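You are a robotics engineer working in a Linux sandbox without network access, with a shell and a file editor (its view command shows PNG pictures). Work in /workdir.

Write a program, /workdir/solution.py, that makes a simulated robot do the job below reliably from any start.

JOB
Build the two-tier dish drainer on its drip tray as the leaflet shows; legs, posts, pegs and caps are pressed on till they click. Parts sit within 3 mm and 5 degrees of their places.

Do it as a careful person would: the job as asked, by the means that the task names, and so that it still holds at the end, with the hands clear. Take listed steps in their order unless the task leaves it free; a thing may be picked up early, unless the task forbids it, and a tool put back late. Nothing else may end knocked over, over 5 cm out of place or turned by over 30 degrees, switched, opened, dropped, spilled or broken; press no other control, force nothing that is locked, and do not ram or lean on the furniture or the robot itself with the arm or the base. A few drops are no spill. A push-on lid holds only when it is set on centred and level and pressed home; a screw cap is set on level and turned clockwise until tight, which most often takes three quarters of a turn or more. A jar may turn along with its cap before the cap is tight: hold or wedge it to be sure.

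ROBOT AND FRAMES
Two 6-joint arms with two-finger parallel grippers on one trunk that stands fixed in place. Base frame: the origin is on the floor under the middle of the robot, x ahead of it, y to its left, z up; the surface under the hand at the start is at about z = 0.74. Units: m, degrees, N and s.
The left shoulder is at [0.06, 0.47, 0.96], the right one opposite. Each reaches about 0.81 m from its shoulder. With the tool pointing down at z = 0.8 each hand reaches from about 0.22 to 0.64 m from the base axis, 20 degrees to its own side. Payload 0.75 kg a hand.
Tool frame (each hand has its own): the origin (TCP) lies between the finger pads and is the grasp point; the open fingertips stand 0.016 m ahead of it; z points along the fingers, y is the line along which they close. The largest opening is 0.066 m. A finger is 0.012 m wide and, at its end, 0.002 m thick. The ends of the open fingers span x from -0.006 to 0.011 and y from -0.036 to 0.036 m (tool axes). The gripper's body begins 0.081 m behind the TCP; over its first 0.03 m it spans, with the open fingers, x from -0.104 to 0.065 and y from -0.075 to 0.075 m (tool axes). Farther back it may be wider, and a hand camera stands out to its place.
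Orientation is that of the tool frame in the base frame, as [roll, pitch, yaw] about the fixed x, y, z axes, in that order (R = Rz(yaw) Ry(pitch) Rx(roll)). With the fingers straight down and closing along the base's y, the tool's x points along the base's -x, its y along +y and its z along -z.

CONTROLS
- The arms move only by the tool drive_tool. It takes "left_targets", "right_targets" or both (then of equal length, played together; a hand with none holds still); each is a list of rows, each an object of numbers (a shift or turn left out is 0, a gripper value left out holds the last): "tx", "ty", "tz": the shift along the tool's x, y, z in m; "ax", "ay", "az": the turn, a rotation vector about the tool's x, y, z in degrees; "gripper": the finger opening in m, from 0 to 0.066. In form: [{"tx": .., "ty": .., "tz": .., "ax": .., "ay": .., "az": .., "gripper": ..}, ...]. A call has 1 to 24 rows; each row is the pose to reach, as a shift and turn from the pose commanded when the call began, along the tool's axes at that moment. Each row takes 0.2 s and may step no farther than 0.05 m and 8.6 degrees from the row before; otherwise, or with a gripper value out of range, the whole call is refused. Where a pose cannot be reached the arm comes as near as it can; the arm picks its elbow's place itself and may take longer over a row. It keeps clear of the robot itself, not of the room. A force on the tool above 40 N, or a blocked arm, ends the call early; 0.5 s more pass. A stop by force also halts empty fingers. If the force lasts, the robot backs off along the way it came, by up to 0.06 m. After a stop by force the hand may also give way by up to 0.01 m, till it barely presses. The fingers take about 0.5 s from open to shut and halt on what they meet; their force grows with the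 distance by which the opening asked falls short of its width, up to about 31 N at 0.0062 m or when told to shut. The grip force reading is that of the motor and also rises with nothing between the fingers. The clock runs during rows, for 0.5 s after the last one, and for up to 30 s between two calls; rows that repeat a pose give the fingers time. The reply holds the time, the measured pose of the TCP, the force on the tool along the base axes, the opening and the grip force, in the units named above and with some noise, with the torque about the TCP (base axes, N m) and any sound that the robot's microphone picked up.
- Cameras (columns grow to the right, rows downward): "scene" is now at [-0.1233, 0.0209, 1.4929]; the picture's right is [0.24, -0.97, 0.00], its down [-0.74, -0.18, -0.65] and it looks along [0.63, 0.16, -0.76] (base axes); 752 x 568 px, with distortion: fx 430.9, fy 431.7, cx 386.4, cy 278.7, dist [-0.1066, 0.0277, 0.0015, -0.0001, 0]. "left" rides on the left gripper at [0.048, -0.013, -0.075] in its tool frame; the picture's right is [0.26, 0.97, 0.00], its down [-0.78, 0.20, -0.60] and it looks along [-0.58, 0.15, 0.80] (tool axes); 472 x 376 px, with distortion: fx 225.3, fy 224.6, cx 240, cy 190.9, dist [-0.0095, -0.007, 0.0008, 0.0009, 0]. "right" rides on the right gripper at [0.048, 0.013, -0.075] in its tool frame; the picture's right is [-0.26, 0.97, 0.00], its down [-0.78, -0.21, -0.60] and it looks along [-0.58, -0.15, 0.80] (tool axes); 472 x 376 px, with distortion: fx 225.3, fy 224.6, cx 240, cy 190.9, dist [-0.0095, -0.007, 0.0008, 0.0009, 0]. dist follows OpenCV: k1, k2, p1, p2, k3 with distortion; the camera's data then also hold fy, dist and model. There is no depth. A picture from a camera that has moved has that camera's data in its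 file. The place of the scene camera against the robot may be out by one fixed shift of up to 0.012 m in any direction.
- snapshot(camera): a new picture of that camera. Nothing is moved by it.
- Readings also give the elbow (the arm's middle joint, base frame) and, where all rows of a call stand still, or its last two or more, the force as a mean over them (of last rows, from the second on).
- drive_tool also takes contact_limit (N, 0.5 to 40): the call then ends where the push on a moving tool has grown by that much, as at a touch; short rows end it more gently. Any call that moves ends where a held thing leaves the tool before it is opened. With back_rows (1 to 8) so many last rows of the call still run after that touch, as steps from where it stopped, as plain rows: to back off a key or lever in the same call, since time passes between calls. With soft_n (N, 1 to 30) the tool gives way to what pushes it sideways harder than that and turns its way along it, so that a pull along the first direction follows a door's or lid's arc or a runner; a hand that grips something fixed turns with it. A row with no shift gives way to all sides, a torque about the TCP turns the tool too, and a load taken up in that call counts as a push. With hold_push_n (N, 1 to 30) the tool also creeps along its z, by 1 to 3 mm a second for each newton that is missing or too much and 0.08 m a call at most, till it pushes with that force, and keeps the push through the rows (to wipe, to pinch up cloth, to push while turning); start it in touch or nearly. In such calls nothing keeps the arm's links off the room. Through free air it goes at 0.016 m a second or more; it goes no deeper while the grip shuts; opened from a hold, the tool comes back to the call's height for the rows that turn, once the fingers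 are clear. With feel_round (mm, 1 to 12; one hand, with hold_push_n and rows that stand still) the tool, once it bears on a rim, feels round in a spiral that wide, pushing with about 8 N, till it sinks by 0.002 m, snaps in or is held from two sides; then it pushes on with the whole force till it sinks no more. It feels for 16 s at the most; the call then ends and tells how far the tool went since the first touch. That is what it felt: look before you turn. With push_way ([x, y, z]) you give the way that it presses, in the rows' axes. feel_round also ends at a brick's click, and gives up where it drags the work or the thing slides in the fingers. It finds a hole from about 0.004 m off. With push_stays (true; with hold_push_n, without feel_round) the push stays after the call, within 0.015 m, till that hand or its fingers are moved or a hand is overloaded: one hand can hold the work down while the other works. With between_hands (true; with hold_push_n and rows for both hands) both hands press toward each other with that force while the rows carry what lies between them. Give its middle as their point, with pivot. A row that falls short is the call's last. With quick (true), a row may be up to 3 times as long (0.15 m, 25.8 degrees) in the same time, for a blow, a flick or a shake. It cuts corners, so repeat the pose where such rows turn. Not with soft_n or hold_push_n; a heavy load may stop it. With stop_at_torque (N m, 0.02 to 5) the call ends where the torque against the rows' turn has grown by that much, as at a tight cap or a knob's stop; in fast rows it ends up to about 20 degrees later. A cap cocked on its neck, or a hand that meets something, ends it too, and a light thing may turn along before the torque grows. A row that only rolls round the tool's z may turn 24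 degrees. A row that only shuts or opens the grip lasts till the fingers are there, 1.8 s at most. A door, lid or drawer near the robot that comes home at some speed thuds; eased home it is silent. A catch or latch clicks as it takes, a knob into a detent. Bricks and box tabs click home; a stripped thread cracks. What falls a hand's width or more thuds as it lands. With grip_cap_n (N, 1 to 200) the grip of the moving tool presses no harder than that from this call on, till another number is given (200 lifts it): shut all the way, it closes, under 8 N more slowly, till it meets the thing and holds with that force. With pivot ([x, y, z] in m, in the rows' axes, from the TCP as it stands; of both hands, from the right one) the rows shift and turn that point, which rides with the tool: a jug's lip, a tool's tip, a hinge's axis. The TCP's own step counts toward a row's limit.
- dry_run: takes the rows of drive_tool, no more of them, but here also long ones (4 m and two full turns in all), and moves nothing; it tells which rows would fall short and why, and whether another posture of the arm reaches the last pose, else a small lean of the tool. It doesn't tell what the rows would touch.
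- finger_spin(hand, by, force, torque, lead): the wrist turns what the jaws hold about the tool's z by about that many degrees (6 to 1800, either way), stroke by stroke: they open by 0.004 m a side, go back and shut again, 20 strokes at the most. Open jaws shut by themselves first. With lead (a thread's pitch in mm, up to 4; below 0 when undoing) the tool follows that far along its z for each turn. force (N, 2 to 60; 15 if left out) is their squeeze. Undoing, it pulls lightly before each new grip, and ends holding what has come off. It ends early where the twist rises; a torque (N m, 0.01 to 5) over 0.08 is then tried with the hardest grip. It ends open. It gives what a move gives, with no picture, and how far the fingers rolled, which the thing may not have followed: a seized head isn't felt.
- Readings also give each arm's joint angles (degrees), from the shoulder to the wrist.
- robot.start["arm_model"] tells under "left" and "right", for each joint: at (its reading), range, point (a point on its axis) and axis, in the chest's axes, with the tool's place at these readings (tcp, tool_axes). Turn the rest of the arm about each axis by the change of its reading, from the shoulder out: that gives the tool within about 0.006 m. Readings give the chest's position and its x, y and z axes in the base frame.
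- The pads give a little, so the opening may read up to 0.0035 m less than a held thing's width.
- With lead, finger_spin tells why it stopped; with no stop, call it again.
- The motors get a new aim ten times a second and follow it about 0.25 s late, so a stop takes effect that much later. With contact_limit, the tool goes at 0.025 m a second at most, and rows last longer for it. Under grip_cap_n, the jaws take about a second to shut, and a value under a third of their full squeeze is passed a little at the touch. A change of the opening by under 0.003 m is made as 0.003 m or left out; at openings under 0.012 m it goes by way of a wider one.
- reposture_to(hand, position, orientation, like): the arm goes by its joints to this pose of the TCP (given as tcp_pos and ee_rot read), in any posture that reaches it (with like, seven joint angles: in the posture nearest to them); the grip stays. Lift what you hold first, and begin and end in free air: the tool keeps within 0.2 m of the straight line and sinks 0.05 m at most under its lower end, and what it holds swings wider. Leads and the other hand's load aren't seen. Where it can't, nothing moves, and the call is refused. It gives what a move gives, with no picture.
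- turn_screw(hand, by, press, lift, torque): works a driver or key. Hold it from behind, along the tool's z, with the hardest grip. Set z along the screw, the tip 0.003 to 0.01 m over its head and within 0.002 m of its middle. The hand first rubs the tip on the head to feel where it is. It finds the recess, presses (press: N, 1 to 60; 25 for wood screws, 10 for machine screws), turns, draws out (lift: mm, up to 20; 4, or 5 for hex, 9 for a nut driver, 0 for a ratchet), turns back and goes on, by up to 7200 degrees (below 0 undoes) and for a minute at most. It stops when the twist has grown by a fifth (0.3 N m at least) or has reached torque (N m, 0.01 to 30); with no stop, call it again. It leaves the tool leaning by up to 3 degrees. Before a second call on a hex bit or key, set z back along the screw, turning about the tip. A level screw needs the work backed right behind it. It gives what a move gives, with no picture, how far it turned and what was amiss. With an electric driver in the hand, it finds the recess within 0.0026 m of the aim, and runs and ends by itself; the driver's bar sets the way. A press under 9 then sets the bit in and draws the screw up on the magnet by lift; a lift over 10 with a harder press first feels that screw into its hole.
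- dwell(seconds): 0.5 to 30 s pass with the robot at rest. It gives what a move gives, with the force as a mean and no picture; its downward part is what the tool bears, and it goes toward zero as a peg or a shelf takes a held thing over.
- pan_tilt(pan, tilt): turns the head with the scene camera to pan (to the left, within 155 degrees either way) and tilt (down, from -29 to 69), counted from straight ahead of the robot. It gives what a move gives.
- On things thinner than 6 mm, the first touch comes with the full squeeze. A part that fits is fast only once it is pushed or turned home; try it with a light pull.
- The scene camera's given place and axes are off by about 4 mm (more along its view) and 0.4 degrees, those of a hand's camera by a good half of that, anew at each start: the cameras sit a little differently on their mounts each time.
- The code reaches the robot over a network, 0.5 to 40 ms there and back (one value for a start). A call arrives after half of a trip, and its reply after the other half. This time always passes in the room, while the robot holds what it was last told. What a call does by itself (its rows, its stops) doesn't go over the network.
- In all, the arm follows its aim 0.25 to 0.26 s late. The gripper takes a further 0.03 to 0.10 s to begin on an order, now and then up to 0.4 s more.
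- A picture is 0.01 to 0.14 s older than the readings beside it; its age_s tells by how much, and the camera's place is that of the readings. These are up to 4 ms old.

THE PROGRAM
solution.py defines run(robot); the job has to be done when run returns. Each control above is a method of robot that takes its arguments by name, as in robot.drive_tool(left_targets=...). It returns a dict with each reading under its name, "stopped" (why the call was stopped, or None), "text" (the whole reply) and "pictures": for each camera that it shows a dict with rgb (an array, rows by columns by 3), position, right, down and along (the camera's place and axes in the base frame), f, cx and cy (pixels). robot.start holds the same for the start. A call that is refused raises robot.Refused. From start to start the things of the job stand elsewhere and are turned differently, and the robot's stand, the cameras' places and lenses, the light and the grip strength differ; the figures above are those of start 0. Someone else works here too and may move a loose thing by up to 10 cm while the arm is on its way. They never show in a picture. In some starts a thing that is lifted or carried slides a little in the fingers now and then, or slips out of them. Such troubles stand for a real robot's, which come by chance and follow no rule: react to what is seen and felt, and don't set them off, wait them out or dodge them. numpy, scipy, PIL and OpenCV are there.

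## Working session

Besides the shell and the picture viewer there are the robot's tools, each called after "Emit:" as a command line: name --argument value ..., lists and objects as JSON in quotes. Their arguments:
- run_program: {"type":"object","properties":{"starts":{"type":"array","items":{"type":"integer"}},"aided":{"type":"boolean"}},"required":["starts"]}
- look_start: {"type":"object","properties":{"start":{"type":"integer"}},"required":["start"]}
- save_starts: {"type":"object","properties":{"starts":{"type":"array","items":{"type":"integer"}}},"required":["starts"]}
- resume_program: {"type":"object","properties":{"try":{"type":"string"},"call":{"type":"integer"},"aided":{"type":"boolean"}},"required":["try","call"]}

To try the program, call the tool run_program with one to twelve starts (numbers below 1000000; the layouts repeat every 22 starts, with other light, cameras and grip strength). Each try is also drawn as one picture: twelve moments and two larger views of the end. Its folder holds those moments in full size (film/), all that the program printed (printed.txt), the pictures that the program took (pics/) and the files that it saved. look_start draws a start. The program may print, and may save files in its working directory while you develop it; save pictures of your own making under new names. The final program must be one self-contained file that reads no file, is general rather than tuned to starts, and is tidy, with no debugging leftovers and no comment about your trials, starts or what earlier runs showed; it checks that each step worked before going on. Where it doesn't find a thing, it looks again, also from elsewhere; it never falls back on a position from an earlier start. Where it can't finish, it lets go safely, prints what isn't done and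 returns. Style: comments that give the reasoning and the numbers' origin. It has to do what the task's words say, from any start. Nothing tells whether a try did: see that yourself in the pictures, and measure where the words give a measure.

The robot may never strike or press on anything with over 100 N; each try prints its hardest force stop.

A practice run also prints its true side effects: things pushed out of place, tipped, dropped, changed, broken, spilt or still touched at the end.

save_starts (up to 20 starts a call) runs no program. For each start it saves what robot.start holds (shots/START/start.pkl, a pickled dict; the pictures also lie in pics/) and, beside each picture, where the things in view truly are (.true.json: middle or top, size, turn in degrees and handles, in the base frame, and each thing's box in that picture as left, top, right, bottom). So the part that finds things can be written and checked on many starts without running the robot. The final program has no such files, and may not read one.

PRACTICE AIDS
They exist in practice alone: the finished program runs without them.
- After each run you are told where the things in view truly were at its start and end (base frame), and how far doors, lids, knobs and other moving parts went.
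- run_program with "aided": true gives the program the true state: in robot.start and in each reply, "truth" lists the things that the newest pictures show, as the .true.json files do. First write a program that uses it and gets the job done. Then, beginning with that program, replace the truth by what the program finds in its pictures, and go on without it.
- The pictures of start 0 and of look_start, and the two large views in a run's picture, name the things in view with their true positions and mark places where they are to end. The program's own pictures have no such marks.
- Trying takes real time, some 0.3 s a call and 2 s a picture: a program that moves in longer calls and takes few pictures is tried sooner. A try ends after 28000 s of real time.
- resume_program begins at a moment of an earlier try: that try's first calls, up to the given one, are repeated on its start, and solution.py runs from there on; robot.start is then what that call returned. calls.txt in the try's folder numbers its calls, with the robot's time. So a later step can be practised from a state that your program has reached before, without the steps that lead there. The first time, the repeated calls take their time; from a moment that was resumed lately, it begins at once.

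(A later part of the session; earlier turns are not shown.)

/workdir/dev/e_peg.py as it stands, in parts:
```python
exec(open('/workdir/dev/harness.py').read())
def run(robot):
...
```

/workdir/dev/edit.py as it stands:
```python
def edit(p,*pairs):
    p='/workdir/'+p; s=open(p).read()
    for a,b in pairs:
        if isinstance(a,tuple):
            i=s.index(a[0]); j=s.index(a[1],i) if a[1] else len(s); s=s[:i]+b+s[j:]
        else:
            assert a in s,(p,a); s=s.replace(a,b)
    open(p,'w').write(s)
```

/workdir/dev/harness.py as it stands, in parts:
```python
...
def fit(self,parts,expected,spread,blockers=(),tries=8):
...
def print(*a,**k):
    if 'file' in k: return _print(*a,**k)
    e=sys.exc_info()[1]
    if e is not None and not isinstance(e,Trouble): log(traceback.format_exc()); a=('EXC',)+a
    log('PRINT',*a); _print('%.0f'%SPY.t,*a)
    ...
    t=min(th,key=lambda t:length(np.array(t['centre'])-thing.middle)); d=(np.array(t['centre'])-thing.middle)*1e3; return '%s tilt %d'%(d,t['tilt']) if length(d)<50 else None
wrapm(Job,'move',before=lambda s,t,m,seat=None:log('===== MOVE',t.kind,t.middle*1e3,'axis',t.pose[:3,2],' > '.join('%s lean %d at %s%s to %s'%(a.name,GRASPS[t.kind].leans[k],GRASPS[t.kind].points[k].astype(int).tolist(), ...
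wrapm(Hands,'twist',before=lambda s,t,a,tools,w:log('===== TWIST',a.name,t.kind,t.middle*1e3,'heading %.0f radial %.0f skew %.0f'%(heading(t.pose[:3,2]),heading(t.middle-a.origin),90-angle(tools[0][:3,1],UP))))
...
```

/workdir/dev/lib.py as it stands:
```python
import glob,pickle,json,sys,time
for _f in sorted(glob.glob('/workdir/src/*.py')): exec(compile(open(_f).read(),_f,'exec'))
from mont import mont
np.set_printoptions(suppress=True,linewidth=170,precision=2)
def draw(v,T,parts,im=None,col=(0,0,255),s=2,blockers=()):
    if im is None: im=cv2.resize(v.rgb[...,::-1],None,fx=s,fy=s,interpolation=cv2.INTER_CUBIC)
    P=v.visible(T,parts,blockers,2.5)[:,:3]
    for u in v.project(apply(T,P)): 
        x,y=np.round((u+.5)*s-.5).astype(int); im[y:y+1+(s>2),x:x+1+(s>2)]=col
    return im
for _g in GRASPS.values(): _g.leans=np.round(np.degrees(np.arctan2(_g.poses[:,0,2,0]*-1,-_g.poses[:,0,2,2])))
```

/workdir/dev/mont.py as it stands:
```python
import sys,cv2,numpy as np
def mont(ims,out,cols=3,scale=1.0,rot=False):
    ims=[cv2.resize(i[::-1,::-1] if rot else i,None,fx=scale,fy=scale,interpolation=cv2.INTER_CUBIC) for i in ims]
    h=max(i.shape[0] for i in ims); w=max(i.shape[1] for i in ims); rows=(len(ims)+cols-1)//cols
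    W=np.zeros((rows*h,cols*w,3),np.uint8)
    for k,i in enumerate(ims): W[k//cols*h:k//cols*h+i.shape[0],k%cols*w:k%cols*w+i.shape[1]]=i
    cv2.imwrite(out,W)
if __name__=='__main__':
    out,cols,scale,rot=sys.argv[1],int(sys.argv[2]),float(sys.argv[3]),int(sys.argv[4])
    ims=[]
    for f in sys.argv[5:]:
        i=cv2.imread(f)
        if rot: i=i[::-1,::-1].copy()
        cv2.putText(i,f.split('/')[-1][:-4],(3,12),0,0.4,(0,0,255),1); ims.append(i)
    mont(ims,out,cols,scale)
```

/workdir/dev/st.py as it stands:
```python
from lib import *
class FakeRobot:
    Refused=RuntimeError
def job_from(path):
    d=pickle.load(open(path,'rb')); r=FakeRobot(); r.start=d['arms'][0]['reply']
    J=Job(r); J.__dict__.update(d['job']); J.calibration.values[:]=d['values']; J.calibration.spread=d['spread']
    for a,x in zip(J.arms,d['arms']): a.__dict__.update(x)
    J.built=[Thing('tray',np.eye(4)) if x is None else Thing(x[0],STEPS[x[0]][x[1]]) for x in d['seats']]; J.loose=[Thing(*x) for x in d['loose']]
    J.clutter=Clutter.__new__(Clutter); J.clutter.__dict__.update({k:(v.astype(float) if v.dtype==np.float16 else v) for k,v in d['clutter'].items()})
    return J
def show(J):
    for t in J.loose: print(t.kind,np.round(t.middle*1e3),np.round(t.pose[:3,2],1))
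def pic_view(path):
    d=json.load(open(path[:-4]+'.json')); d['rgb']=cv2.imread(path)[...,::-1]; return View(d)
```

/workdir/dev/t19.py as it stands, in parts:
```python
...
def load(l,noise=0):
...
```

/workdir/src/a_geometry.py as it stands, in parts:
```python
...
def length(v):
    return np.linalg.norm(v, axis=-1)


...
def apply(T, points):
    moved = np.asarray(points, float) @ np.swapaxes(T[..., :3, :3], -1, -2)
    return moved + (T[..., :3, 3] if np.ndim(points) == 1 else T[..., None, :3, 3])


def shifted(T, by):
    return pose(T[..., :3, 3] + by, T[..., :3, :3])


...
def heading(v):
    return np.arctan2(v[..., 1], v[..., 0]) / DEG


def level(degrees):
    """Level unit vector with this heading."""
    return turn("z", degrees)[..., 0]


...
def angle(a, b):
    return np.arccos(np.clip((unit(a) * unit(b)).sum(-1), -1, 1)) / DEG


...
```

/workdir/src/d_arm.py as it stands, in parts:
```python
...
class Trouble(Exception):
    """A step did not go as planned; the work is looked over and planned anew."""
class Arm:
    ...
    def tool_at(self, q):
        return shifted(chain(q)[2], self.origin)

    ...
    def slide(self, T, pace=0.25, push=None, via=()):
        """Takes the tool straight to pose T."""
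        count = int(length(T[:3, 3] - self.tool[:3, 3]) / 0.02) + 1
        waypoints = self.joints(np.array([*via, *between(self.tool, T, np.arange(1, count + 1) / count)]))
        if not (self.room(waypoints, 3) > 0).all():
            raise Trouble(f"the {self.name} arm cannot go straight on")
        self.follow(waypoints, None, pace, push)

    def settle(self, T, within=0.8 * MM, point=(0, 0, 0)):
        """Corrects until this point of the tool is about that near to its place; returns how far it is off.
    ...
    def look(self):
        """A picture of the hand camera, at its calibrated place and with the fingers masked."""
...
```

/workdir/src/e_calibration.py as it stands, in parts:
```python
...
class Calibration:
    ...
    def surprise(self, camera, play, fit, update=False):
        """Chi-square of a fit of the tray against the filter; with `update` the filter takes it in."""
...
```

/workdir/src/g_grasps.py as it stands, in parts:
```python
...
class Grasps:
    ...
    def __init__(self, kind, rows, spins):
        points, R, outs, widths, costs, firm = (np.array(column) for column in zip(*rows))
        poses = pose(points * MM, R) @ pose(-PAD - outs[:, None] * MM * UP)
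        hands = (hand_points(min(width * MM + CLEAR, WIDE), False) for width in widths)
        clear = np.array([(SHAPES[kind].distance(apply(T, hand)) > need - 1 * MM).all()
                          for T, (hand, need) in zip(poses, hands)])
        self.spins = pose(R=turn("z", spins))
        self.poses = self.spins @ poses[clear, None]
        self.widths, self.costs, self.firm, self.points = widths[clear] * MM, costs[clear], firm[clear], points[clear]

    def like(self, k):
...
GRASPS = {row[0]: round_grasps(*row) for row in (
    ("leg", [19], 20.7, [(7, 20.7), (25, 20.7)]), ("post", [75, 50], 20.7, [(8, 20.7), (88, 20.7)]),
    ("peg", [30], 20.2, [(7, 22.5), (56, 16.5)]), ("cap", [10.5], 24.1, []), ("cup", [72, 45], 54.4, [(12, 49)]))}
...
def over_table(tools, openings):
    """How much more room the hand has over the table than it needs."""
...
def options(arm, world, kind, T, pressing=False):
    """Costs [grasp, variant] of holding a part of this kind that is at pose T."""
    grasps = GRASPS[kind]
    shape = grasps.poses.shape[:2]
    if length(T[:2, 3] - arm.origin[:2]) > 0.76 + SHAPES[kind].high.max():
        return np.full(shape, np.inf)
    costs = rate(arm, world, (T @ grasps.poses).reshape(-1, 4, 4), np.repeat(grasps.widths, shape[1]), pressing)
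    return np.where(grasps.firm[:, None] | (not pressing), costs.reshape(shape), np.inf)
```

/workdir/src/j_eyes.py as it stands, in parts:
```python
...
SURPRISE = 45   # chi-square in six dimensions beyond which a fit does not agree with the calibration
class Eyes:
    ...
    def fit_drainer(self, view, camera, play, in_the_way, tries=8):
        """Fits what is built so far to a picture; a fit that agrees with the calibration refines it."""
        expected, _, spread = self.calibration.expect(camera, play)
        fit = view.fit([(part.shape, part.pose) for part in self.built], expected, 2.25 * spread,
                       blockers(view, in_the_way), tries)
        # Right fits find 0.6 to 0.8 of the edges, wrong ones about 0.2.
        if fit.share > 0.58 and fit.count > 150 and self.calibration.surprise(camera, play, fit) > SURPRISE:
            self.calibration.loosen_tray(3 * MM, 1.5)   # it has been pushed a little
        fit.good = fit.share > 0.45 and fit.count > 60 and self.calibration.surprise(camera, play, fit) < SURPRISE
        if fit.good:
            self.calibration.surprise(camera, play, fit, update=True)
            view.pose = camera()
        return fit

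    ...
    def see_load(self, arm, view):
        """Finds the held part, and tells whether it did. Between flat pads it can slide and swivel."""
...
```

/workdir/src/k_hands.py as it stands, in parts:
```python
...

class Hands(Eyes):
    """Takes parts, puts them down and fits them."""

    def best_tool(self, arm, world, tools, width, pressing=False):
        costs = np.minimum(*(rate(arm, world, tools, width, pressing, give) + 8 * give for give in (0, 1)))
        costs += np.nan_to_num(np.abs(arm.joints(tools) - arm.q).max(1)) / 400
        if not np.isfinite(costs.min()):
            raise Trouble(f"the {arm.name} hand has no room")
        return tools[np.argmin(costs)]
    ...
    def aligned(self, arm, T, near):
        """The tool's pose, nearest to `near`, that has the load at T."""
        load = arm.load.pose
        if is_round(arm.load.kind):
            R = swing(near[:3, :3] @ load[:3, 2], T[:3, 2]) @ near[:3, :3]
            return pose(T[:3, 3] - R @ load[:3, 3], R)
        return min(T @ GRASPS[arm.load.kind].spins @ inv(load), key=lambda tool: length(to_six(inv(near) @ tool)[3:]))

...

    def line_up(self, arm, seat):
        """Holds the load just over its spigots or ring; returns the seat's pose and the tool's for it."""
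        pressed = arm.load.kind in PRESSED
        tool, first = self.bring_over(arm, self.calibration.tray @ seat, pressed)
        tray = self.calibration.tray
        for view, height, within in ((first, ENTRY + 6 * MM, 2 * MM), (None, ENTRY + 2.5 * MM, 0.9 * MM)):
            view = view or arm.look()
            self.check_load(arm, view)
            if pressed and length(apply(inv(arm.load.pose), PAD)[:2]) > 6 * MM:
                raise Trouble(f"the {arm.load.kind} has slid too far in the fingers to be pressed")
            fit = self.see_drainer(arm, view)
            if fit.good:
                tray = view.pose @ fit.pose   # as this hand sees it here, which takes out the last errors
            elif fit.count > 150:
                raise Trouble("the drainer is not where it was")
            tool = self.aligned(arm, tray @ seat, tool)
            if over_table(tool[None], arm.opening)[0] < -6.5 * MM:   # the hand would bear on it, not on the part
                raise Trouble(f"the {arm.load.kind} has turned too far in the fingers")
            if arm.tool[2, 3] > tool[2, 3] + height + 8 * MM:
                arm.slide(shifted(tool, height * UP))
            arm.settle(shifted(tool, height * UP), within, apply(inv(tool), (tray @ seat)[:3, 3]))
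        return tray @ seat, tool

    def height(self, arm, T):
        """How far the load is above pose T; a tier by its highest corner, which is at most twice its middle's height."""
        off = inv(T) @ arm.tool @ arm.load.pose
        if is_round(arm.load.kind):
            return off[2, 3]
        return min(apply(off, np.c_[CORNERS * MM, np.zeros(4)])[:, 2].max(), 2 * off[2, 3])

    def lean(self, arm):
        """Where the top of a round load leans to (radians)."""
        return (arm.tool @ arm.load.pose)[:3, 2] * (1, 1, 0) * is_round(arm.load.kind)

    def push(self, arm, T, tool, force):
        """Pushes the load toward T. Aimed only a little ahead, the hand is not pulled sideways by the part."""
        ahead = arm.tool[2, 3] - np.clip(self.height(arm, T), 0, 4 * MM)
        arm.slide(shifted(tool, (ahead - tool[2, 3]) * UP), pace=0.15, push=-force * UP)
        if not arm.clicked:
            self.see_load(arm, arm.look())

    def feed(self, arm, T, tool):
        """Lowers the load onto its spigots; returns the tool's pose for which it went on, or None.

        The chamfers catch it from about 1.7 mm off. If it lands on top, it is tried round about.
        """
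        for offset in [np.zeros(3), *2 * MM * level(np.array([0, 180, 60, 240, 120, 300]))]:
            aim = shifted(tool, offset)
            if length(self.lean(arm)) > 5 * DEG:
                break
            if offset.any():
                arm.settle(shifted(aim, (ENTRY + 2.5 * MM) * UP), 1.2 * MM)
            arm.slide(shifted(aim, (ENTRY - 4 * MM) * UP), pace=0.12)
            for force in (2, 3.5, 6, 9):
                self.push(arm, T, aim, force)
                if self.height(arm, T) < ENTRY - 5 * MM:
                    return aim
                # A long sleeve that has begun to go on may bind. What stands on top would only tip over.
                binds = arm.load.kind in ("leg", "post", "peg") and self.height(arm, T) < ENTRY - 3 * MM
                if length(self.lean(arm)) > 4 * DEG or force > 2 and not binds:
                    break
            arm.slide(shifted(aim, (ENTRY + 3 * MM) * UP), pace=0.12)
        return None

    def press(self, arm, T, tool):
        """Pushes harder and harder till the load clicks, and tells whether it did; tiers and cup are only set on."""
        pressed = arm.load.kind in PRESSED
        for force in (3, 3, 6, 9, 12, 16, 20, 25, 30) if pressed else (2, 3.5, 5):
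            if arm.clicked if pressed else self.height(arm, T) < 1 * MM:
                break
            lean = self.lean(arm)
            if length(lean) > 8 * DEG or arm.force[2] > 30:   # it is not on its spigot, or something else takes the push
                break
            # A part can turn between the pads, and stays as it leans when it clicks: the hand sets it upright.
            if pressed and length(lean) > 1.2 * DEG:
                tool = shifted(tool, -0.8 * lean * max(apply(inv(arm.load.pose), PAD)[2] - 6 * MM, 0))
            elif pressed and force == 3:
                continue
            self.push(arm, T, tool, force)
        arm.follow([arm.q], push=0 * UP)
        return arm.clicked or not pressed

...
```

View /tmp/a.png

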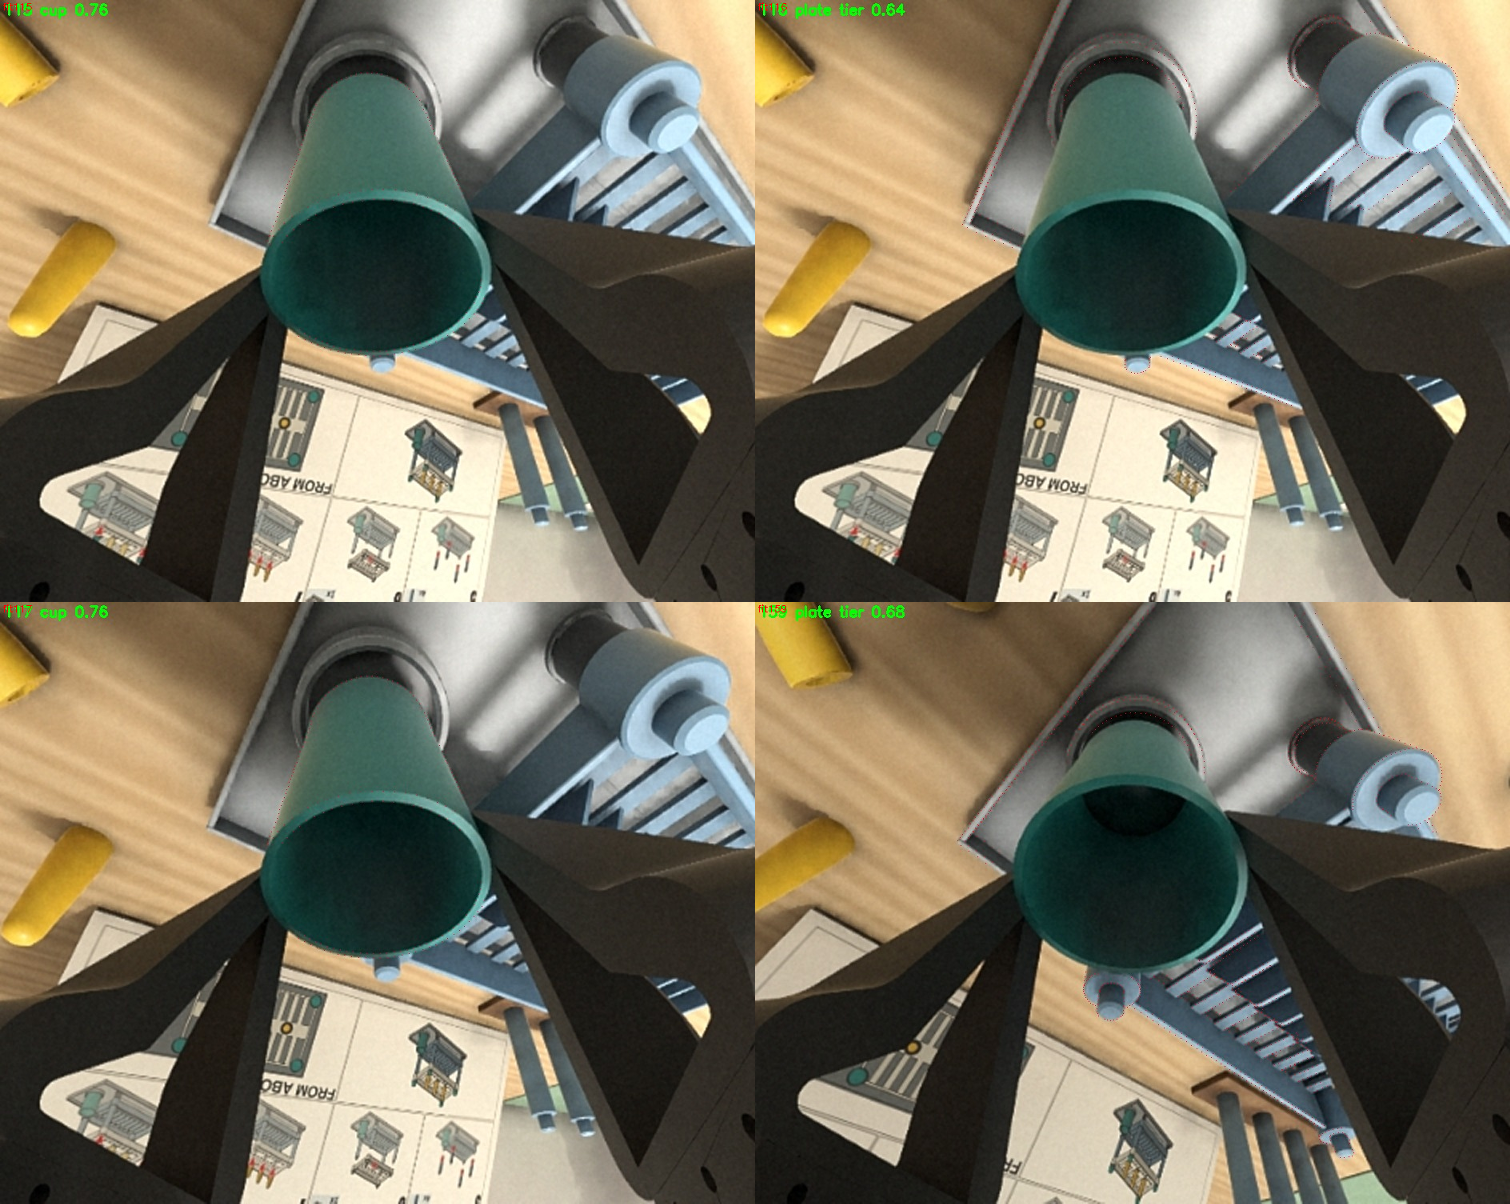

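```bash
cd /workdir/dev; cat > t56.py <<'E'
from st import *
run,t0,t1=sys.argv[1],float(sys.argv[2]),float(sys.argv[3])
sts=[(pickle.load(open(f,'rb'))['t'],f) for f in glob.glob(f'../runs/{run}/state*.pkl')]; J=job_from(max(s for s in sts if s[0]<=t0)[1])
for m in pickle.load(open(f'../runs/{run}/moves.pkl','rb')):
    if t0<=m[6]<=t1:
        a=J.arms[m[0]=='right']; e=a.errors[:6]; G=a.tool_at(m[3][-1]+e); T=a.tool_at(m[7]+e); B=a.tool_at(m[1]+e)
        print('%.0f'%m[6],'want',np.round((G-B)[:3,3]*1e3,1),'got',np.round((T-B)[:3,3]*1e3,1),'dq want',m[3][-1]-m[1],'got',m[7]-m[1],'Fz %.0f'%m[9][2])
E
python t56.py 031_start205 593 608; grep -h -A1 "start q" ../runs/031_*/log.txt | grep -c start; python - <<'E'
import glob,re,numpy as np,collections
R=collections.defaultdict(list)
for f in glob.glob('/workdir/runs/0[23][0-9]_*/log.txt'):
    if int(f.split('/')[3][:3])<26: continue
    L=[l for l in open(f) if 'fit ' not in l]; kind=None
    for i,l in enumerate(L):
        if 'MOVE' in l: kind=l.split('MOVE ')[1].split(' [')[0]
        if 'start q' in l:
            ps=[]
            for k in L[i+1:]:
                if 'push' not in k: break
                ps.append([float(x) for x in re.search(r'at \[(.*?)\]',k)[1].split()])
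            if ps: R[kind].append(ps[0]+[sum(p[2]>7.6 for p in ps)])
for k,v in R.items():
    v=np.array(v); r=np.hypot(v[:,0],v[:,1]); print(k,len(v),'first-push offset pct',np.round(np.percentile(r,[50,90,100]),1),'pushes while high',np.bincount(v[:,3].astype(int)),'high heights',np.round(np.sort(v[v[:,2]>7.6,2]),1))
E
```

```text
593 want [  0.5   0.3 -14.1] got [  0.9   1.1 -12.1] dq want [ 0.02  1.38  0.8   0.19 -2.34 -0.44] got [ 0.01  1.23  0.65  0.43 -2.18 -0.99] Fz 0
595 want [-0.3 -0.6 -5.7] got [-0.2 -0.4 -5.6] dq want [ 0.02  0.54  0.31 -0.15 -0.73  0.46] got [ 0.08  0.57  0.22 -0.31 -0.65  0.5 ] Fz -0
597 want [-0.1 -0.2 -6.6] got [ 3.6  1.1 -0.6] dq want [-0.06  0.64  0.4   0.27 -1.05 -0.2 ] got [-0.16  0.17 -0.    0.46 -1.14 -0.39] Fz 9
599 want [-3.7 -1.2 -4. ] got [-0.9 -0.4 -0.1] dq want [ 0.1   0.26  0.31 -0.23  0.39  0.24] got [ 0.04 -0.01 -0.01 -0.15  0.29  0.04] Fz 5
600 want [-2.8 -0.9 -4. ] got [ 0.  -0.1 -0.1] dq want [ 0.06  0.28  0.32 -0.08  0.09  0.2 ] got [-0.03  0.01  0.01  0.05 -0.01 -0.07] Fz 10
601 want [-2.8 -0.8  1.2] got [-2.5 -1.6  1.9] dq want [ 0.09 -0.25  0.06 -0.21  0.86  0.39] got [-0.04 -0.33  0.03 -0.14  1.    0.  ] Fz -1
603 want [ 1.7  0.8 -1.3] got [ 1.6 -0.2 -1.3] dq want [ 0.03  0.42 -0.45 -0.06  0.01  0.29] got [-0.02  0.32 -0.28 -0.27 -0.09  0.93] Fz -0
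604 want [ 0.1  1.  -6.5] got [ 2.6  2.2 -0.7] dq want [ 0.04  0.77  0.14  0.31 -0.87 -0.8 ] got [ 0.04  0.27 -0.2   0.34 -0.75 -0.88] Fz 7
606 want [-2.5 -1.2 -4. ] got [-0.2 -0.2  0. ] dq want [ 0.01  0.31  0.26 -0.06  0.15  0.12] got [-0.02 -0.02  0.02  0.03  0.07 -0.15] Fz 7
607 want [-2.2 -1.  -4. ] got [-0.  -0.1 -0.2] dq want [ 0.03  0.33  0.24 -0.09  0.08  0.28] got [ 0.03  0.03 -0.01 -0.13  0.02  0.41] Fz 11
188
leg 85 first-push offset pct [1.2 3.  4. ] pushes while high [55 20  4  2  2  1  1] high heights [ 7.7  7.8  7.9  7.9  8.   8.2  8.5  8.6  8.6  8.7  8.7  8.7  8.7  9.1
  9.1  9.2  9.3  9.4  9.5  9.5  9.6  9.8 10.  10.  10.6 10.7 11.  11.3
 11.6 11.8]
plate tier 21 first-push offset pct [1.  1.6 1.7] pushes while high [16  1  0  0  0  1  0  0  0  0  1  1  0  0  1] high heights [ 8.5  9.2 10.  10.2 11.1]
cup 22 first-push offset pct [2.2 3.3 4.8] pushes while high [16  2  0  0  2  0  0  0  0  0  0  0  1  0  1] high heights [12.4 13.2 13.3 14.4 14.6 14.7]
post 81 first-push offset pct [1.1 2.6 6.5] pushes while high [50 25  1  0  2  1  0  0  1  0  0  0  0  1] high heights [ 8.2  8.4  8.8  9.   9.1  9.5  9.5  9.6  9.6  9.7  9.8 10.  10.1 10.1
 10.2 10.2 10.3 10.3 10.8 11.2 11.3 11.3 11.4 11.9 12.  12.3 12.3 12.4
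 12.5 13.  13.2]
glass tier 20 first-push offset pct [0.7 1.1 1.6] pushes while high [20] high heights []
peg 61 first-push offset pct [0.6 1.2 2.5] pushes while high [ 5 51  2  0  0  0  0  0  0  0  0  0  1  0  2] high heights [ 7.7  7.7  7.7  7.7  7.8  8.   8.   8.   8.1  8.1  8.1  8.1  8.1  8.2
  8.2  8.2  8.2  8.3  8.3  8.3  8.4  8.4  8.4  8.4  8.4  8.6  8.6  8.6
  8.7  8.7  8.8  8.8  8.8  8.8  8.9  8.9  8.9  9.   9.1  9.2  9.3  9.3
  9.3  9.4  9.4  9.4  9.6  9.7  9.7 10.  10.1 10.3 10.5 13.8 14.  14.1]
cap 78 first-push offset pct [0.9 3.6 6.1] pushes while high [70  6  1  0  0  0  0  0  1] high heights [ 7.8  7.8  7.9  8.1  8.4  9.4 11.8 11.8]
```

```bash
cd /workdir; python - <<'E'
import glob,re,numpy as np,collections
for f in sorted(glob.glob('/workdir/runs/0[23][0-9]_*/log.txt')):
    if int(f.split('/')[3][:3])<26: continue
    L=[l for l in open(f) if 'fit ' not in l]; kind=None
    for i,l in enumerate(L):
        if 'MOVE' in l: kind=l.split('MOVE ')[1].split(' [')[0]; mv=l.split(']',2)[2].strip()[:40]
        if 'start q' in l:
            ps=[]
            for k in L[i+1:]:
                if 'push' not in k: break
                ps.append(([float(x) for x in re.search(r'at \[(.*?)\]',k)[1].split()],k.split()[3],re.search(r'axis (\[.*?\])',k)[1]))
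            if sum(p[0][2]>7.6 for p in ps)>4 and kind!='cup':
                print(f.split('/')[3],l.split()[1],kind,mv,l[l.index('q ['):].split('F')[0]); print('    ',' '.join('%s%s'%(p[0],p[2]) for p in ps if p[1]=='2').replace(', ',' ')[:330], '|',L[i+1+len(ps)].strip()[-20:])
E
```

```text
026_start199 999.1 cap right lean 24 at [0, 0, 10] to seat [ 75 q [36.9 50.9 28.3 -4.1 81.5  8.3] at [ 0.1  0.4 13.7] axis [-0.5  0.4] 
     [0.2 0.0 11.8][0.2 0.3] [-0.1 2.0 10.7][-0.8  2.8] [4.8 -5.3 11.3][-20.1  32.5] | 044.3  pressed False
026_start210 418.9 plate tier left lean 40 at [0, 67, 18] to seat [-35 q [-46.4  65.9  33.7 -33.1  53.5  57.5] at [-0.7 -0.6 16. ] axis [0.1 0. ] 
     [0.6 0.8 10.0][-0.1 -0.3] [0.2 2.0 10.9][-0.2 -0.3] [-0.9 -0.2 8.9][-0.1 -0.2] [-1.6 -0.1 9.4][-0.1 -0.1] [2.4 0.4 12.3][-0.1 -0.3] [-3.1 -1.2 1.6][ 0.5 -0.1] [-1.8 -0.5 0.5][ 0.1 -0.4] |  482.2  pressed True
026_start212 887.7 peg right lean 78 at [0, 0, 30] to seat [ 30 q [  16.8   35.5   91.8   96.5   68.9 -127.5] at [-0.6 -0.4 15.1] axis [-0. -0.] 
     [-2.3 0.7 14.0][-2.4 -0.1] [-2.2 1.8 13.3][-4.7  0.2] [0.0 -0.4 14.3][-6.   0.4] [-1.2 1.5 14.4][-6.6  0.4] [1.1 -0.5 14.9][-6.3  0.1] [-1.0 0.9 15.0][-7.  -0.1] [-0.1 1.2 15.4][-6.9 -0. ] | 559  954.9  NOT FED
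026_start213 414.6 leg left lean 66 at [0, 0, 19] to seat [-145 q [ -67.7   56.5   73.6   58.7   84.4 -134.1] at [-0.3 -0.  15.4] axis [0.1 0.1] 
     [-0.2 0.9 11.8][-0.2 -0.3] [0.5 3.5 11.9][ 0.  -0.4] [0.1 -0.5 12.0][-0.4 -0.3] [-3.5 2.6 4.9][-0.  -0.5] | ] None | heard: snap
026_start216 497.4 plate tier left lean 40 at [44, 0, 15] to seat [-35 q [-58.5  62.7  40.7  38.4  59.1 -73.8] at [ 0.2 -0.1 15.7] axis [-0.2  0.1] 
     [1.4 0.8 10.2][-0.1 -0.1] [0.8 2.1 10.5][-0.1 -0.2] [0.5 -0.8 8.1][-0.1 -0.1] |  528.2  pressed True
026_start219 717.9 peg right lean 78 at [0, 0, 30] to seat [ 30 q [  26.    34.9   88.4   93.2   62.1 -121.4] at [ 0.4 -0.2 15.4] axis [ 0.  -0.1] 
     [0.4 0.7 13.8][-4.6 -0. ] [0.0 3.1 15.3][-6.2  0.1] [0.3 -1.6 15.5][-6.5 -0.1] [1.0 1.5 15.6][-11.8  -0.4] [3.4 -0.8 14.4][-12.6   0. ] [1.5 0.2 12.3][-13.1  -0. ] [9.5 0.2 12.0][-14.4   0.2] | ] None | heard: snap
031_start205 967.4 post left lean 42 at [0, 0, 75] to seat [-145 q [-40.7  33.7  78.9 -41.4  47.7  72.1] at [ 0.2  0.6 14.5] axis [ 0.  -0.1] 
     [-4.3 -0.1 12.5][ 2.1 -0.1] [-4.2 1.1 12.5][1.2 0.7] [-4.9 -2.3 12.6][ 1.2 -0. ] [-10.1 0.2 13.2][2.  0.7] [-3.8 -1.3 12.5][1.6 0.2] [-6.9 -0.5 12.6][1.5 0.1] [-2.1 -0.4 10.9][1.6 0.3] | ] None | heard: snap
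031_start209 686.4 post right lean -58 at [0, 0, 75] to seat [75 q [11.4 35.8 88.1 71.8 58.  69.2] at [ 0.5 -0.1 15.6] axis [0. 0.] 
     [-2.2 1.6 13.2][0.9 0.1] [-1.7 3.7 13.1][0.4 0. ] [-3.7 -2.0 13.2][1.4 0.3] [-2.5 2.3 13.2][ 0.1 -0. ] [0.1 -1.1 5.1][1.3 1.1] | ] None | heard: snap
031_start209 991.5 peg right lean 78 at [0, 0, 30] to seat [ 30 q [  14.9   32.5   97.    92.    73.7 -129.3] at [-1.  -0.1 15. ] axis [-0.1 -0.2] 
     [-2.1 0.6 14.1][ 0.4 -0.4] [-1.8 4.1 14.2][ 0.9 -0.5] [-2.8 -0.6 13.8][ 1.2 -0.7] [-4.6 1.7 13.4][ 0.1 -0.5] [-0.5 1.1 11.9][-0.8 -0.9] [-4.4 1.4 11.8][-2.8 -1. ] | ] None | heard: snap
031_start224 705.0 post left lean 42 at [0, 0, 75] to seat [75.  q [-44.5  55.8  37.8  -6.2  45.6   8. ] at [ 0.3 -1.1 14.7] axis [0.  0.5] 
     [-0.2 0.9 10.1][-0.3  0.1] [-0.2 1.2 9.2][0.2 0.3] | ] None | heard: snap
031_start226 207.1 leg right lean 58 at [0, 0, 19] to seat [-14 q [ 52.4  57.8  65.3 -80.   29.5 100. ] at [-0.3  0.7 15.8] axis [0.1 0.1] 
     [-1.2 -1.0 10.6][0.2 0.1] [-0.8 1.5 9.5][ 0.2 -0.8] | ] None | heard: snap
031_start239 480.7 plate tier left lean 40 at [44, 0, 15] to seat [-35 q [-60.8  60.3  45.7  40.   58.5 -76.9] at [-0.3  0.1 14.1] axis [0.2 0.1] 
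     [-0.1 -0.2 9.2][ 0.  -0.3] [1.5 2.2 11.3][-0.  -0.4] [0.1 -1.0 8.3][-0.  -0.3] [-0.7 2.1 11.5][ 0.  -0.2] [1.7 0.4 10.9][-0.  -0.3] [-0.5 -0.1 9.0][ 0.1 -0.4] [2.2 1.6 11.3][ 0.  -0.3] | 302  548.0  NOT FED
031_start239 558.7 plate tier left lean 40 at [44, 0, 15] to seat [-35 q [-60.8  60.2  45.7  40.   58.6 -76.7] at [-0.5  0.  15. ] axis [0.3 0.1] 
     [0.2 1.2 11.1][ 0.1 -0.4] [0.3 4.1 11.1][ 0.  -0.3] [-0.2 -1.2 8.6][-0.1 -0.3] [-1.5 2.5 11.2][ 0.  -0.4] [1.3 -0.6 10.4][-0.1 -0.2] [-0.9 -1.3 8.4][ 0.  -0.3] |  623.4  pressed True
```

```bash
cd /workdir/runs; F=""; for r in "026_start219 714 722" "031_start209 988 995"; do set -- $r; awk -v a=$2 -v b=$3 '$2>=a && $2<=b' $1/log.txt | cut -c1-130; F="$F $(awk -v a=$2 -v b=$3 -v d=$1 '$2>=a && $2<=b && $3=="fit"{printf "%s/fit%03d.jpg ",d,$4}' $1/log.txt | cut -d' ' -f1,2)"; done; python ../dev/mont.py /tmp/a.png 2 0.8 0 $F
```

```text
399  716.0   fit 211 peg share 0.83 n 119 off [ 0.2  0.   0.1 -0.1 -0.3  0. ] 0.1s
399  716.0  load open 19.1 F 33 truth- None
399  716.0   fit 212 glass tier share 0.59 n 658 off [-2.8  1.  -0.9 -0.  -0.2  0.2] 0.2s
400  717.9    start q [  26.    34.9   88.4   93.2   62.1 -121.4] at [ 0.4 -0.2 15.4] axis [ 0.  -0.1] F [-2.4  0.2 -0.2] open 19.
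403  720.4   fit 213 peg share 0.90 n 107 off [-1.   0.   1.4 -0.1  5.5  0. ] 0.1s
403  720.4    push 2 at [ 0.4  0.7 13.8] axis [-4.6 -0. ] F [ 0.  -1.3  5.8] open 19.1
405  721.7   fit 214 peg share 0.90 n 108 off [ 0.  -0.   0.9  0.1  0.9 -0. ] 0.1s
405  721.7    push 3.5 at [ 0.3  0.6 14.6] axis [-5.6  0. ] F [-0.3  0.8  8.4] open 19.1
555  991.5    start q [  14.9   32.5   97.    92.    73.7 -129.3] at [-1.  -0.1 15. ] axis [-0.1 -0.2] F [-2.9 -0.6  0.6] open 19.
558  994.0   fit 326 peg share 0.89 n 93 off [ 0.8 -0.5  0.8 -0.4 -0.1 -0. ] 0.1s
558  994.0    push 2 at [-2.1  0.6 14.1] axis [ 0.4 -0.4] F [-0.1  0.   4.2] open 19.3
```

View /tmp/a.png

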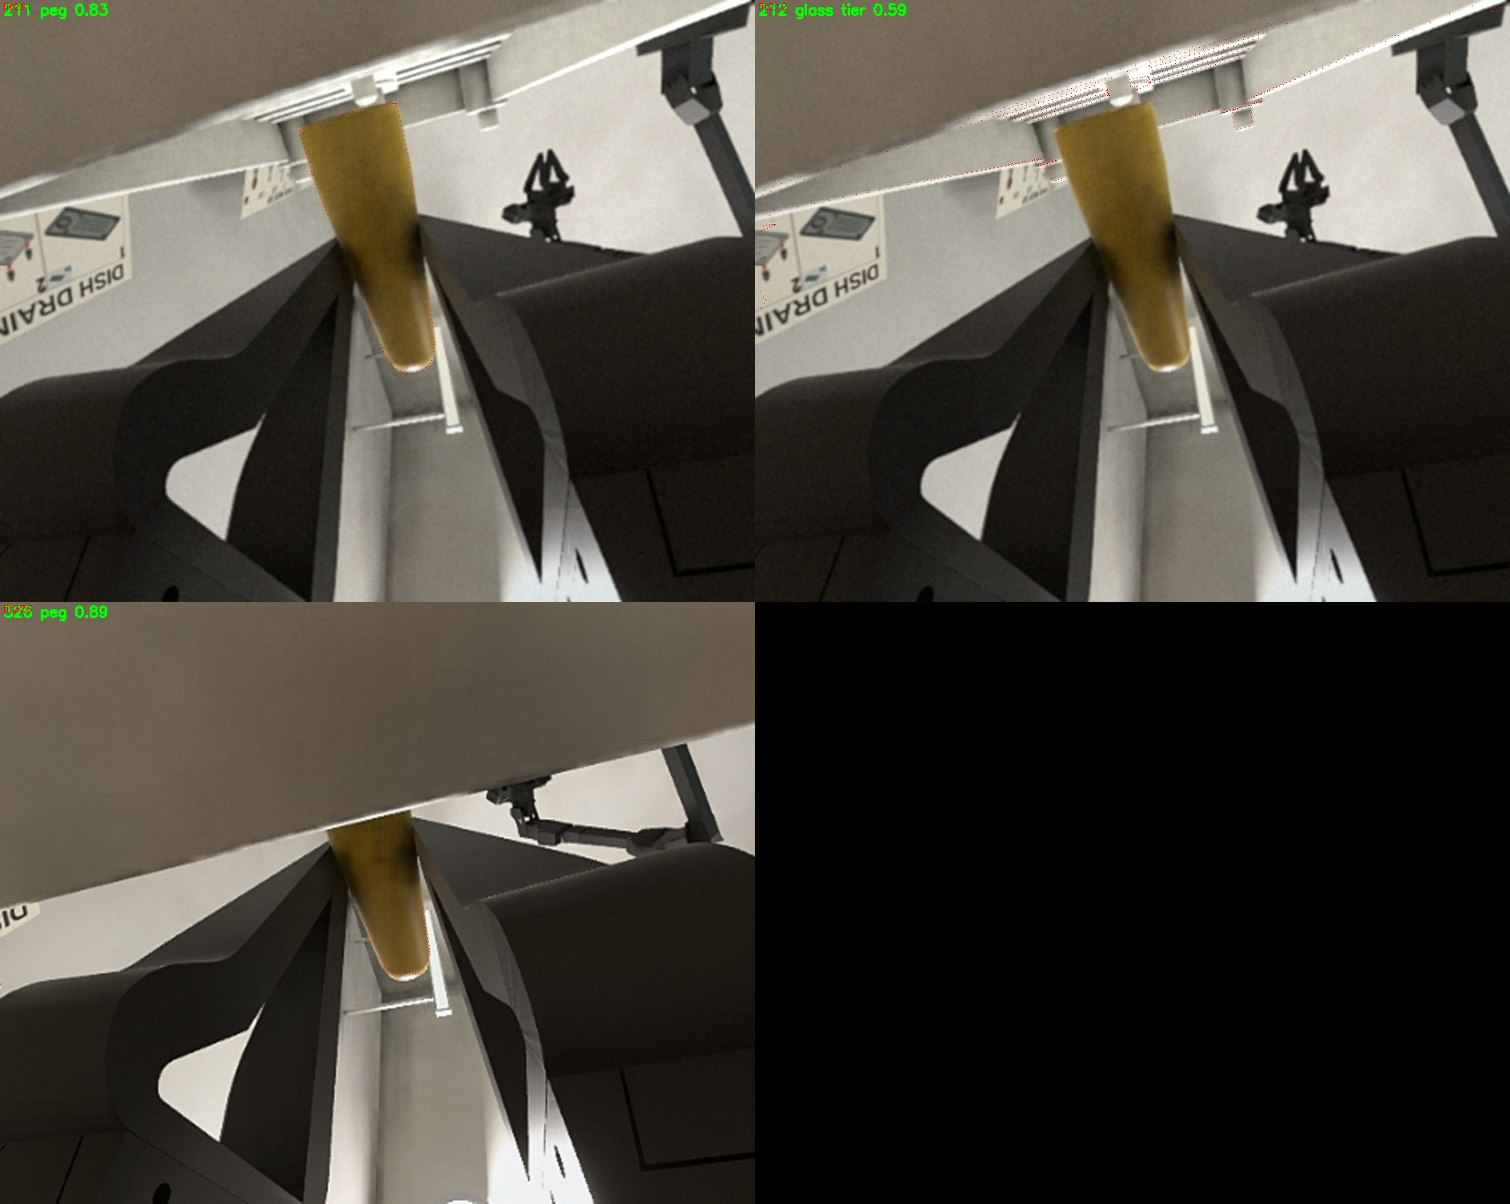

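```bash
cd /workdir/dev; python - <<'E'
from edit import edit
edit('src/g_grasps.py',
('''        self.widths, self.costs, self.firm, self.points = widths[clear] * MM, costs[clear], firm[clear], points[clear]
''','''        self.widths, self.costs, self.points = widths[clear] * MM, costs[clear], points[clear]
        # What pressing costs more: a camera that is level with the part's foot sees its seat edge-on.
        eye = apply(poses, np.array(CAMERA_MOUNT["left"][:3]) * (MM, 0, MM))[:, 2]
        self.pressing = np.where(firm, np.interp(eye, (0.005, 0.025), (8, 0)), np.inf)[clear]
'''),
('''    return np.where(grasps.firm[:, None] | (not pressing), costs.reshape(shape), np.inf)''',
'''    return costs.reshape(shape) + (grasps.pressing[:, None] if pressing else 0)'''))
edit('dev/harness.py',("GRASPS[t.kind].firm[k]","np.isfinite(GRASPS[t.kind].pressing[k])"))
edit('src/k_hands.py',
(('''            tool = self.aligned(arm, tray @ seat, tool)
''','''    def height(self'''),
'''            tool = self.hover(arm, tray @ seat, tool, height, within)
        return tray @ seat, tool

'''),
('''    def line_up(self''','''    def hover(self, arm, T, near, height, within):
        """Holds the load upright at this height over pose T; returns the tool's pose for the load at T."""
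        tool = self.aligned(arm, T, near)
        if over_table(tool[None], arm.opening)[0] < -6.5 * MM:   # the hand would bear on the table, not on the part
            raise Trouble(f"the {arm.load.kind} has turned too far in the fingers")
        if arm.tool[2, 3] > tool[2, 3] + height + 8 * MM:
            arm.slide(shifted(tool, height * UP))
        arm.settle(shifted(tool, height * UP), within, apply(inv(tool), T[:3, 3]))
        return tool

    def line_up(self'''),
('ENTRY + 2.5 * MM, 0.9 * MM','ENTRY + 3 * MM, 0.9 * MM'),
(('''    def feed(self, arm, T, tool):''','''    def press(self'''),
'''    def lower(self, arm, T, tool):
        """Lowers the load till it bears; returns how high over T it then is."""
        arm.slide(shifted(tool, (ENTRY - 4 * MM) * UP), pace=0.12)
        for force in (2, 3.5, 6, 9):
            self.push(arm, T, tool, force)
            height = self.height(arm, T)
            # A long sleeve that has begun to go on may bind. What stands on top would only tip over.
            binds = arm.load.kind in ("leg", "post", "peg") and height < ENTRY - 3 * MM
            if height < ENTERED or length(self.lean(arm)) > TIPPED or force > 2 and not binds:
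                break
        return height

    def feed(self, arm, T, tool):
        """Gets the load onto its spigots; returns the tool's pose for which it went on, or None.

        The chamfers catch it from about 1.7 mm off, or hold it the higher the farther it is off. So it is
        tried round about the place where it sank deepest; inward first, since a blocked hand drifts outward.
        """
        ways = level(heading(arm.origin - T[:3, 3]) + np.array([0, 120, 240, 180, 60, 300]))
        place, deepest, turns = T, (ENTRY - 0.5 * MM, T), 0
        for tries in range(9):
            if tries:
                self.see_load(arm, arm.look())
                place = shifted(deepest[1], 2 * MM * ways[turns % 6])
                tool = self.hover(arm, place, tool, ENTRY + 4 * MM, 1.1 * MM)
            height = self.lower(arm, T, tool)
            if height < ENTERED:
                return tool
            if height < deepest[0] - 0.5 * MM:
                deepest = height, place
            elif tries:
                turns += 1
            arm.slide(shifted(tool, (ENTRY + 5 * MM) * UP), pace=0.12)
            if angle((tool @ arm.load.pose)[:3, 2], UP) * DEG > TIPPED:
                break
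        return None

'''),
('if length(lean) > 8 * DEG or','if length(lean) > TIPPED or'),
('''class Hands(Eyes):''','''ENTERED = ENTRY - 5 * MM   # a part this low is past the chamfers
TIPPED = 8 * DEG           # no part that is on its spigot leans so much


class Hands(Eyes):'''))
edit('src/j_eyes.py',
('''        fit.good = fit.share > 0.45 and fit.count > 60 and self.calibration.surprise(camera, play, fit) < SURPRISE
''','''        least = 0.52 if len(self.built) == 1 else 0.45   # the bare tray has few edges to tell it by
        fit.good = fit.share > least and fit.count > 60 and self.calibration.surprise(camera, play, fit) < SURPRISE
'''))
E
sed -n '/# ---- fitting/,$p' ../src/k_hands.py; cat build.py
```

```text
    # ---- fitting

    def hover(self, arm, T, near, height, within):
        """Holds the load upright at this height over pose T; returns the tool's pose for the load at T."""
        tool = self.aligned(arm, T, near)
        if over_table(tool[None], arm.opening)[0] < -6.5 * MM:   # the hand would bear on the table, not on the part
            raise Trouble(f"the {arm.load.kind} has turned too far in the fingers")
        if arm.tool[2, 3] > tool[2, 3] + height + 8 * MM:
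            arm.slide(shifted(tool, height * UP))
        arm.settle(shifted(tool, height * UP), within, apply(inv(tool), T[:3, 3]))
        return tool

    def line_up(self, arm, seat):
        """Holds the load just over its spigots or ring; returns the seat's pose and the tool's for it."""
        pressed = arm.load.kind in PRESSED
        tool, first = self.bring_over(arm, self.calibration.tray @ seat, pressed)
        tray = self.calibration.tray
        for view, height, within in ((first, ENTRY + 6 * MM, 2 * MM), (None, ENTRY + 3 * MM, 0.9 * MM)):
            view = view or arm.look()
            self.check_load(arm, view)
            if pressed and length(apply(inv(arm.load.pose), PAD)[:2]) > 6 * MM:
                raise Trouble(f"the {arm.load.kind} has slid too far in the fingers to be pressed")
            fit = self.see_drainer(arm, view)
            if fit.good:
                tray = view.pose @ fit.pose   # as this hand sees it here, which takes out the last errors
            elif fit.count > 150:
                raise Trouble("the drainer is not where it was")
            tool = self.hover(arm, tray @ seat, tool, height, within)
        return tray @ seat, tool

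    def height(self, arm, T):
        """How far the load is above pose T; a tier by its highest corner, which is at most twice its middle's height."""
        off = inv(T) @ arm.tool @ arm.load.pose
        if is_round(arm.load.kind):
            return off[2, 3]
        return min(apply(off, np.c_[CORNERS * MM, np.zeros(4)])[:, 2].max(), 2 * off[2, 3])

    def lean(self, arm):
        """Where the top of a round load leans to (radians)."""
        return (arm.tool @ arm.load.pose)[:3, 2] * (1, 1, 0) * is_round(arm.load.kind)

    def push(self, arm, T, tool, force):
        """Pushes the load toward T. Aimed only a little ahead, the hand is not pulled sideways by the part."""
        ahead = arm.tool[2, 3] - np.clip(self.height(arm, T), 0, 4 * MM)
        arm.slide(shifted(tool, (ahead - tool[2, 3]) * UP), pace=0.15, push=-force * UP)
        if not arm.clicked:
            self.see_load(arm, arm.look())

    def lower(self, arm, T, tool):
        """Lowers the load till it bears; returns how high over T it then is."""
        arm.slide(shifted(tool, (ENTRY - 4 * MM) * UP), pace=0.12)
        for force in (2, 3.5, 6, 9):
            self.push(arm, T, tool, force)
            height = self.height(arm, T)
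            # A long sleeve that has begun to go on may bind. What stands on top would only tip over.
            binds = arm.load.kind in ("leg", "post", "peg") and height < ENTRY - 3 * MM
            if height < ENTERED or length(self.lean(arm)) > TIPPED or force > 2 and not binds:
                break
        return height

    def feed(self, arm, T, tool):
        """Gets the load onto its spigots; returns the tool's pose for which it went on, or None.

        The chamfers catch it from about 1.7 mm off, or hold it the higher the farther it is off. So it is
        tried round about the place where it sank deepest; inward first, since a blocked hand drifts outward.
        """
        ways = level(heading(arm.origin - T[:3, 3]) + np.array([0, 120, 240, 180, 60, 300]))
        place, deepest, turns = T, (ENTRY - 0.5 * MM, T), 0
        for tries in range(9):
            if tries:
                self.see_load(arm, arm.look())
                place = shifted(deepest[1], 2 * MM * ways[turns % 6])
                tool = self.hover(arm, place, tool, ENTRY + 4 * MM, 1.1 * MM)
            height = self.lower(arm, T, tool)
            if height < ENTERED:
                return tool
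            if height < deepest[0] - 0.5 * MM:
                deepest = height, place
            elif tries:
                turns += 1
            arm.slide(shifted(tool, (ENTRY + 5 * MM) * UP), pace=0.12)
            if angle((tool @ arm.load.pose)[:3, 2], UP) * DEG > TIPPED:
                break
        return None

    def press(self, arm, T, tool):
        """Pushes harder and harder till the load clicks, and tells whether it did; tiers and cup are only set on."""
        pressed = arm.load.kind in PRESSED
        for force in (3, 3, 6, 9, 12, 16, 20, 25, 30) if pressed else (2, 3.5, 5):
            if arm.clicked if pressed else self.height(arm, T) < 1 * MM:
                break
            lean = self.lean(arm)
            if length(lean) > TIPPED or arm.force[2] > 30:   # it is not on its spigot, or something else takes the push
                break
            # A part can turn between the pads, and stays as it leans when it clicks: the hand sets it upright.
            if pressed and length(lean) > 1.2 * DEG:
                tool = shifted(tool, -0.8 * lean * max(apply(inv(arm.load.pose), PAD)[2] - 6 * MM, 0))
            elif pressed and force == 3:
                continue
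            self.push(arm, T, tool, force)
        arm.follow([arm.q], push=0 * UP)
        return arm.clicked or not pressed

    def fit_on(self, arm, seat):
        """Sets the load on its seat, presses it home and checks how it sits."""
        kind = arm.load.kind
        for _ in range(2):
            T, tool = self.line_up(arm, seat)
            arm.clicked = False
            entered = self.feed(arm, T, tool)
            if entered is not None and self.press(arm, T, entered):
                break
            arm.slide(arm.raised(tool, HOVER), pace=0.12)
        else:
            raise Trouble(f"the {kind} does not go home")
        self.built.append(Thing(kind, seat))
        self.calibration.loosen_tray(0.4 * MM, 0.1)   # the tray may have given way a little
        self.let_go(arm, Thing(kind, T), arm.opening + 1 * MM)
        self.check_seat(arm)

    def check_seat(self, arm):
        """Measures the last part against the drainer; one that is gone or sits badly counts as loose again."""
        view, part = arm.look(), self.built.pop()
        thing = Thing(part.kind, self.calibration.tray @ part.pose)
        fit = view.fit([(part.shape, np.eye(4))], inv(view.pose) @ thing.pose,
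                       spread_of((1.5 * MM, 1.5 * MM, 5 * MM), 2), blockers(view, self.drainer))
        seen = Thing(part.kind, view.pose @ fit.pose)
        if fit.share < 0.3 and fit.count > 30:
            raise Trouble(f"the {part.kind} has not stayed on its seat")
        # One sleeve on top of its spigot, or the cup on its ring, is 12 mm too high.
        if part.kind not in PRESSED and apply(inv(thing.pose) @ seen.pose, part.shape.corners * (1, 1, 0))[:, 2].max() > 5 * MM:
            self.loose.append(seen)
            raise Trouble(f"the {part.kind} does not sit right")
        self.built.append(part)
import glob
parts=[open(f).read().strip('\n') for f in sorted(glob.glob('/workdir/src/*.py'))]
open('/workdir/solution.py','w').write('\n\n\n'.join(parts)+'\n')
```

```bash
cd /workdir; python - <<'E'
import glob,re
for f in sorted(glob.glob('/workdir/runs/0[123][0-9]_*/log.txt')):
    L=[l for l in open(f) if ' fit ' not in l]
    for i,l in enumerate(L):
        if 'left the tool' in l and '[drive_tool]' in l and not any('INJECT' in k for k in L[max(0,i-2):i]):
            j=max([k for k in range(i) if 'MOVE' in L[k] or 'PUT AWAY' in L[k]],default=0)
            print(f.split('/')[3],L[j][17:34].strip(),'|',' '.join(k.split()[2]+('' if k.split()[2]!='load' else '') for k in L[j+1:i])[-70:],'|',re.search(r'row \d+',l)[0], 'dt %.0f'%(float(l.split()[1])-float(L[i-1].split()[1])),'thud' if 'thud' in l else '')
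E
```

```text
020_start72 6s {} | ===== loose closed load load STATE stock ===== loose loose closed load | row 12 dt 3 
022_start67 MOVE cap [ 352.3 | loose closed load | row 5 dt 2 
022_start69 MOVE post [620.8 | push push [drive_tool] push pressed SEAT STATE PRINT STATE ===== loose | row 1 dt 6 
022_start72 MOVE leg [277.3 1 | loose closed load | row 14 dt 4 thud
024_start95 MOVE peg [636.4 - | loose closed | row 7 dt 2 
026_start200 MOVE glass tier [ | loose closed load | row 4 dt 2 
026_start209 PUT AWAY leg | load | row 16 dt 35 thud
026_start212 PUT AWAY peg | load | row 7 dt 5 thud
026_start213 MOVE leg [315.2 1 | loose closed load | row 8 dt 2 
026_start213 MOVE cap [ 286.1 | loose loose closed load | row 9 dt 2 
031_start209 MOVE post [379.7 | loose closed | row 7 dt 3 
031_start232 MOVE glass tier [ | loose closed load | row 11 dt 3 thud
```

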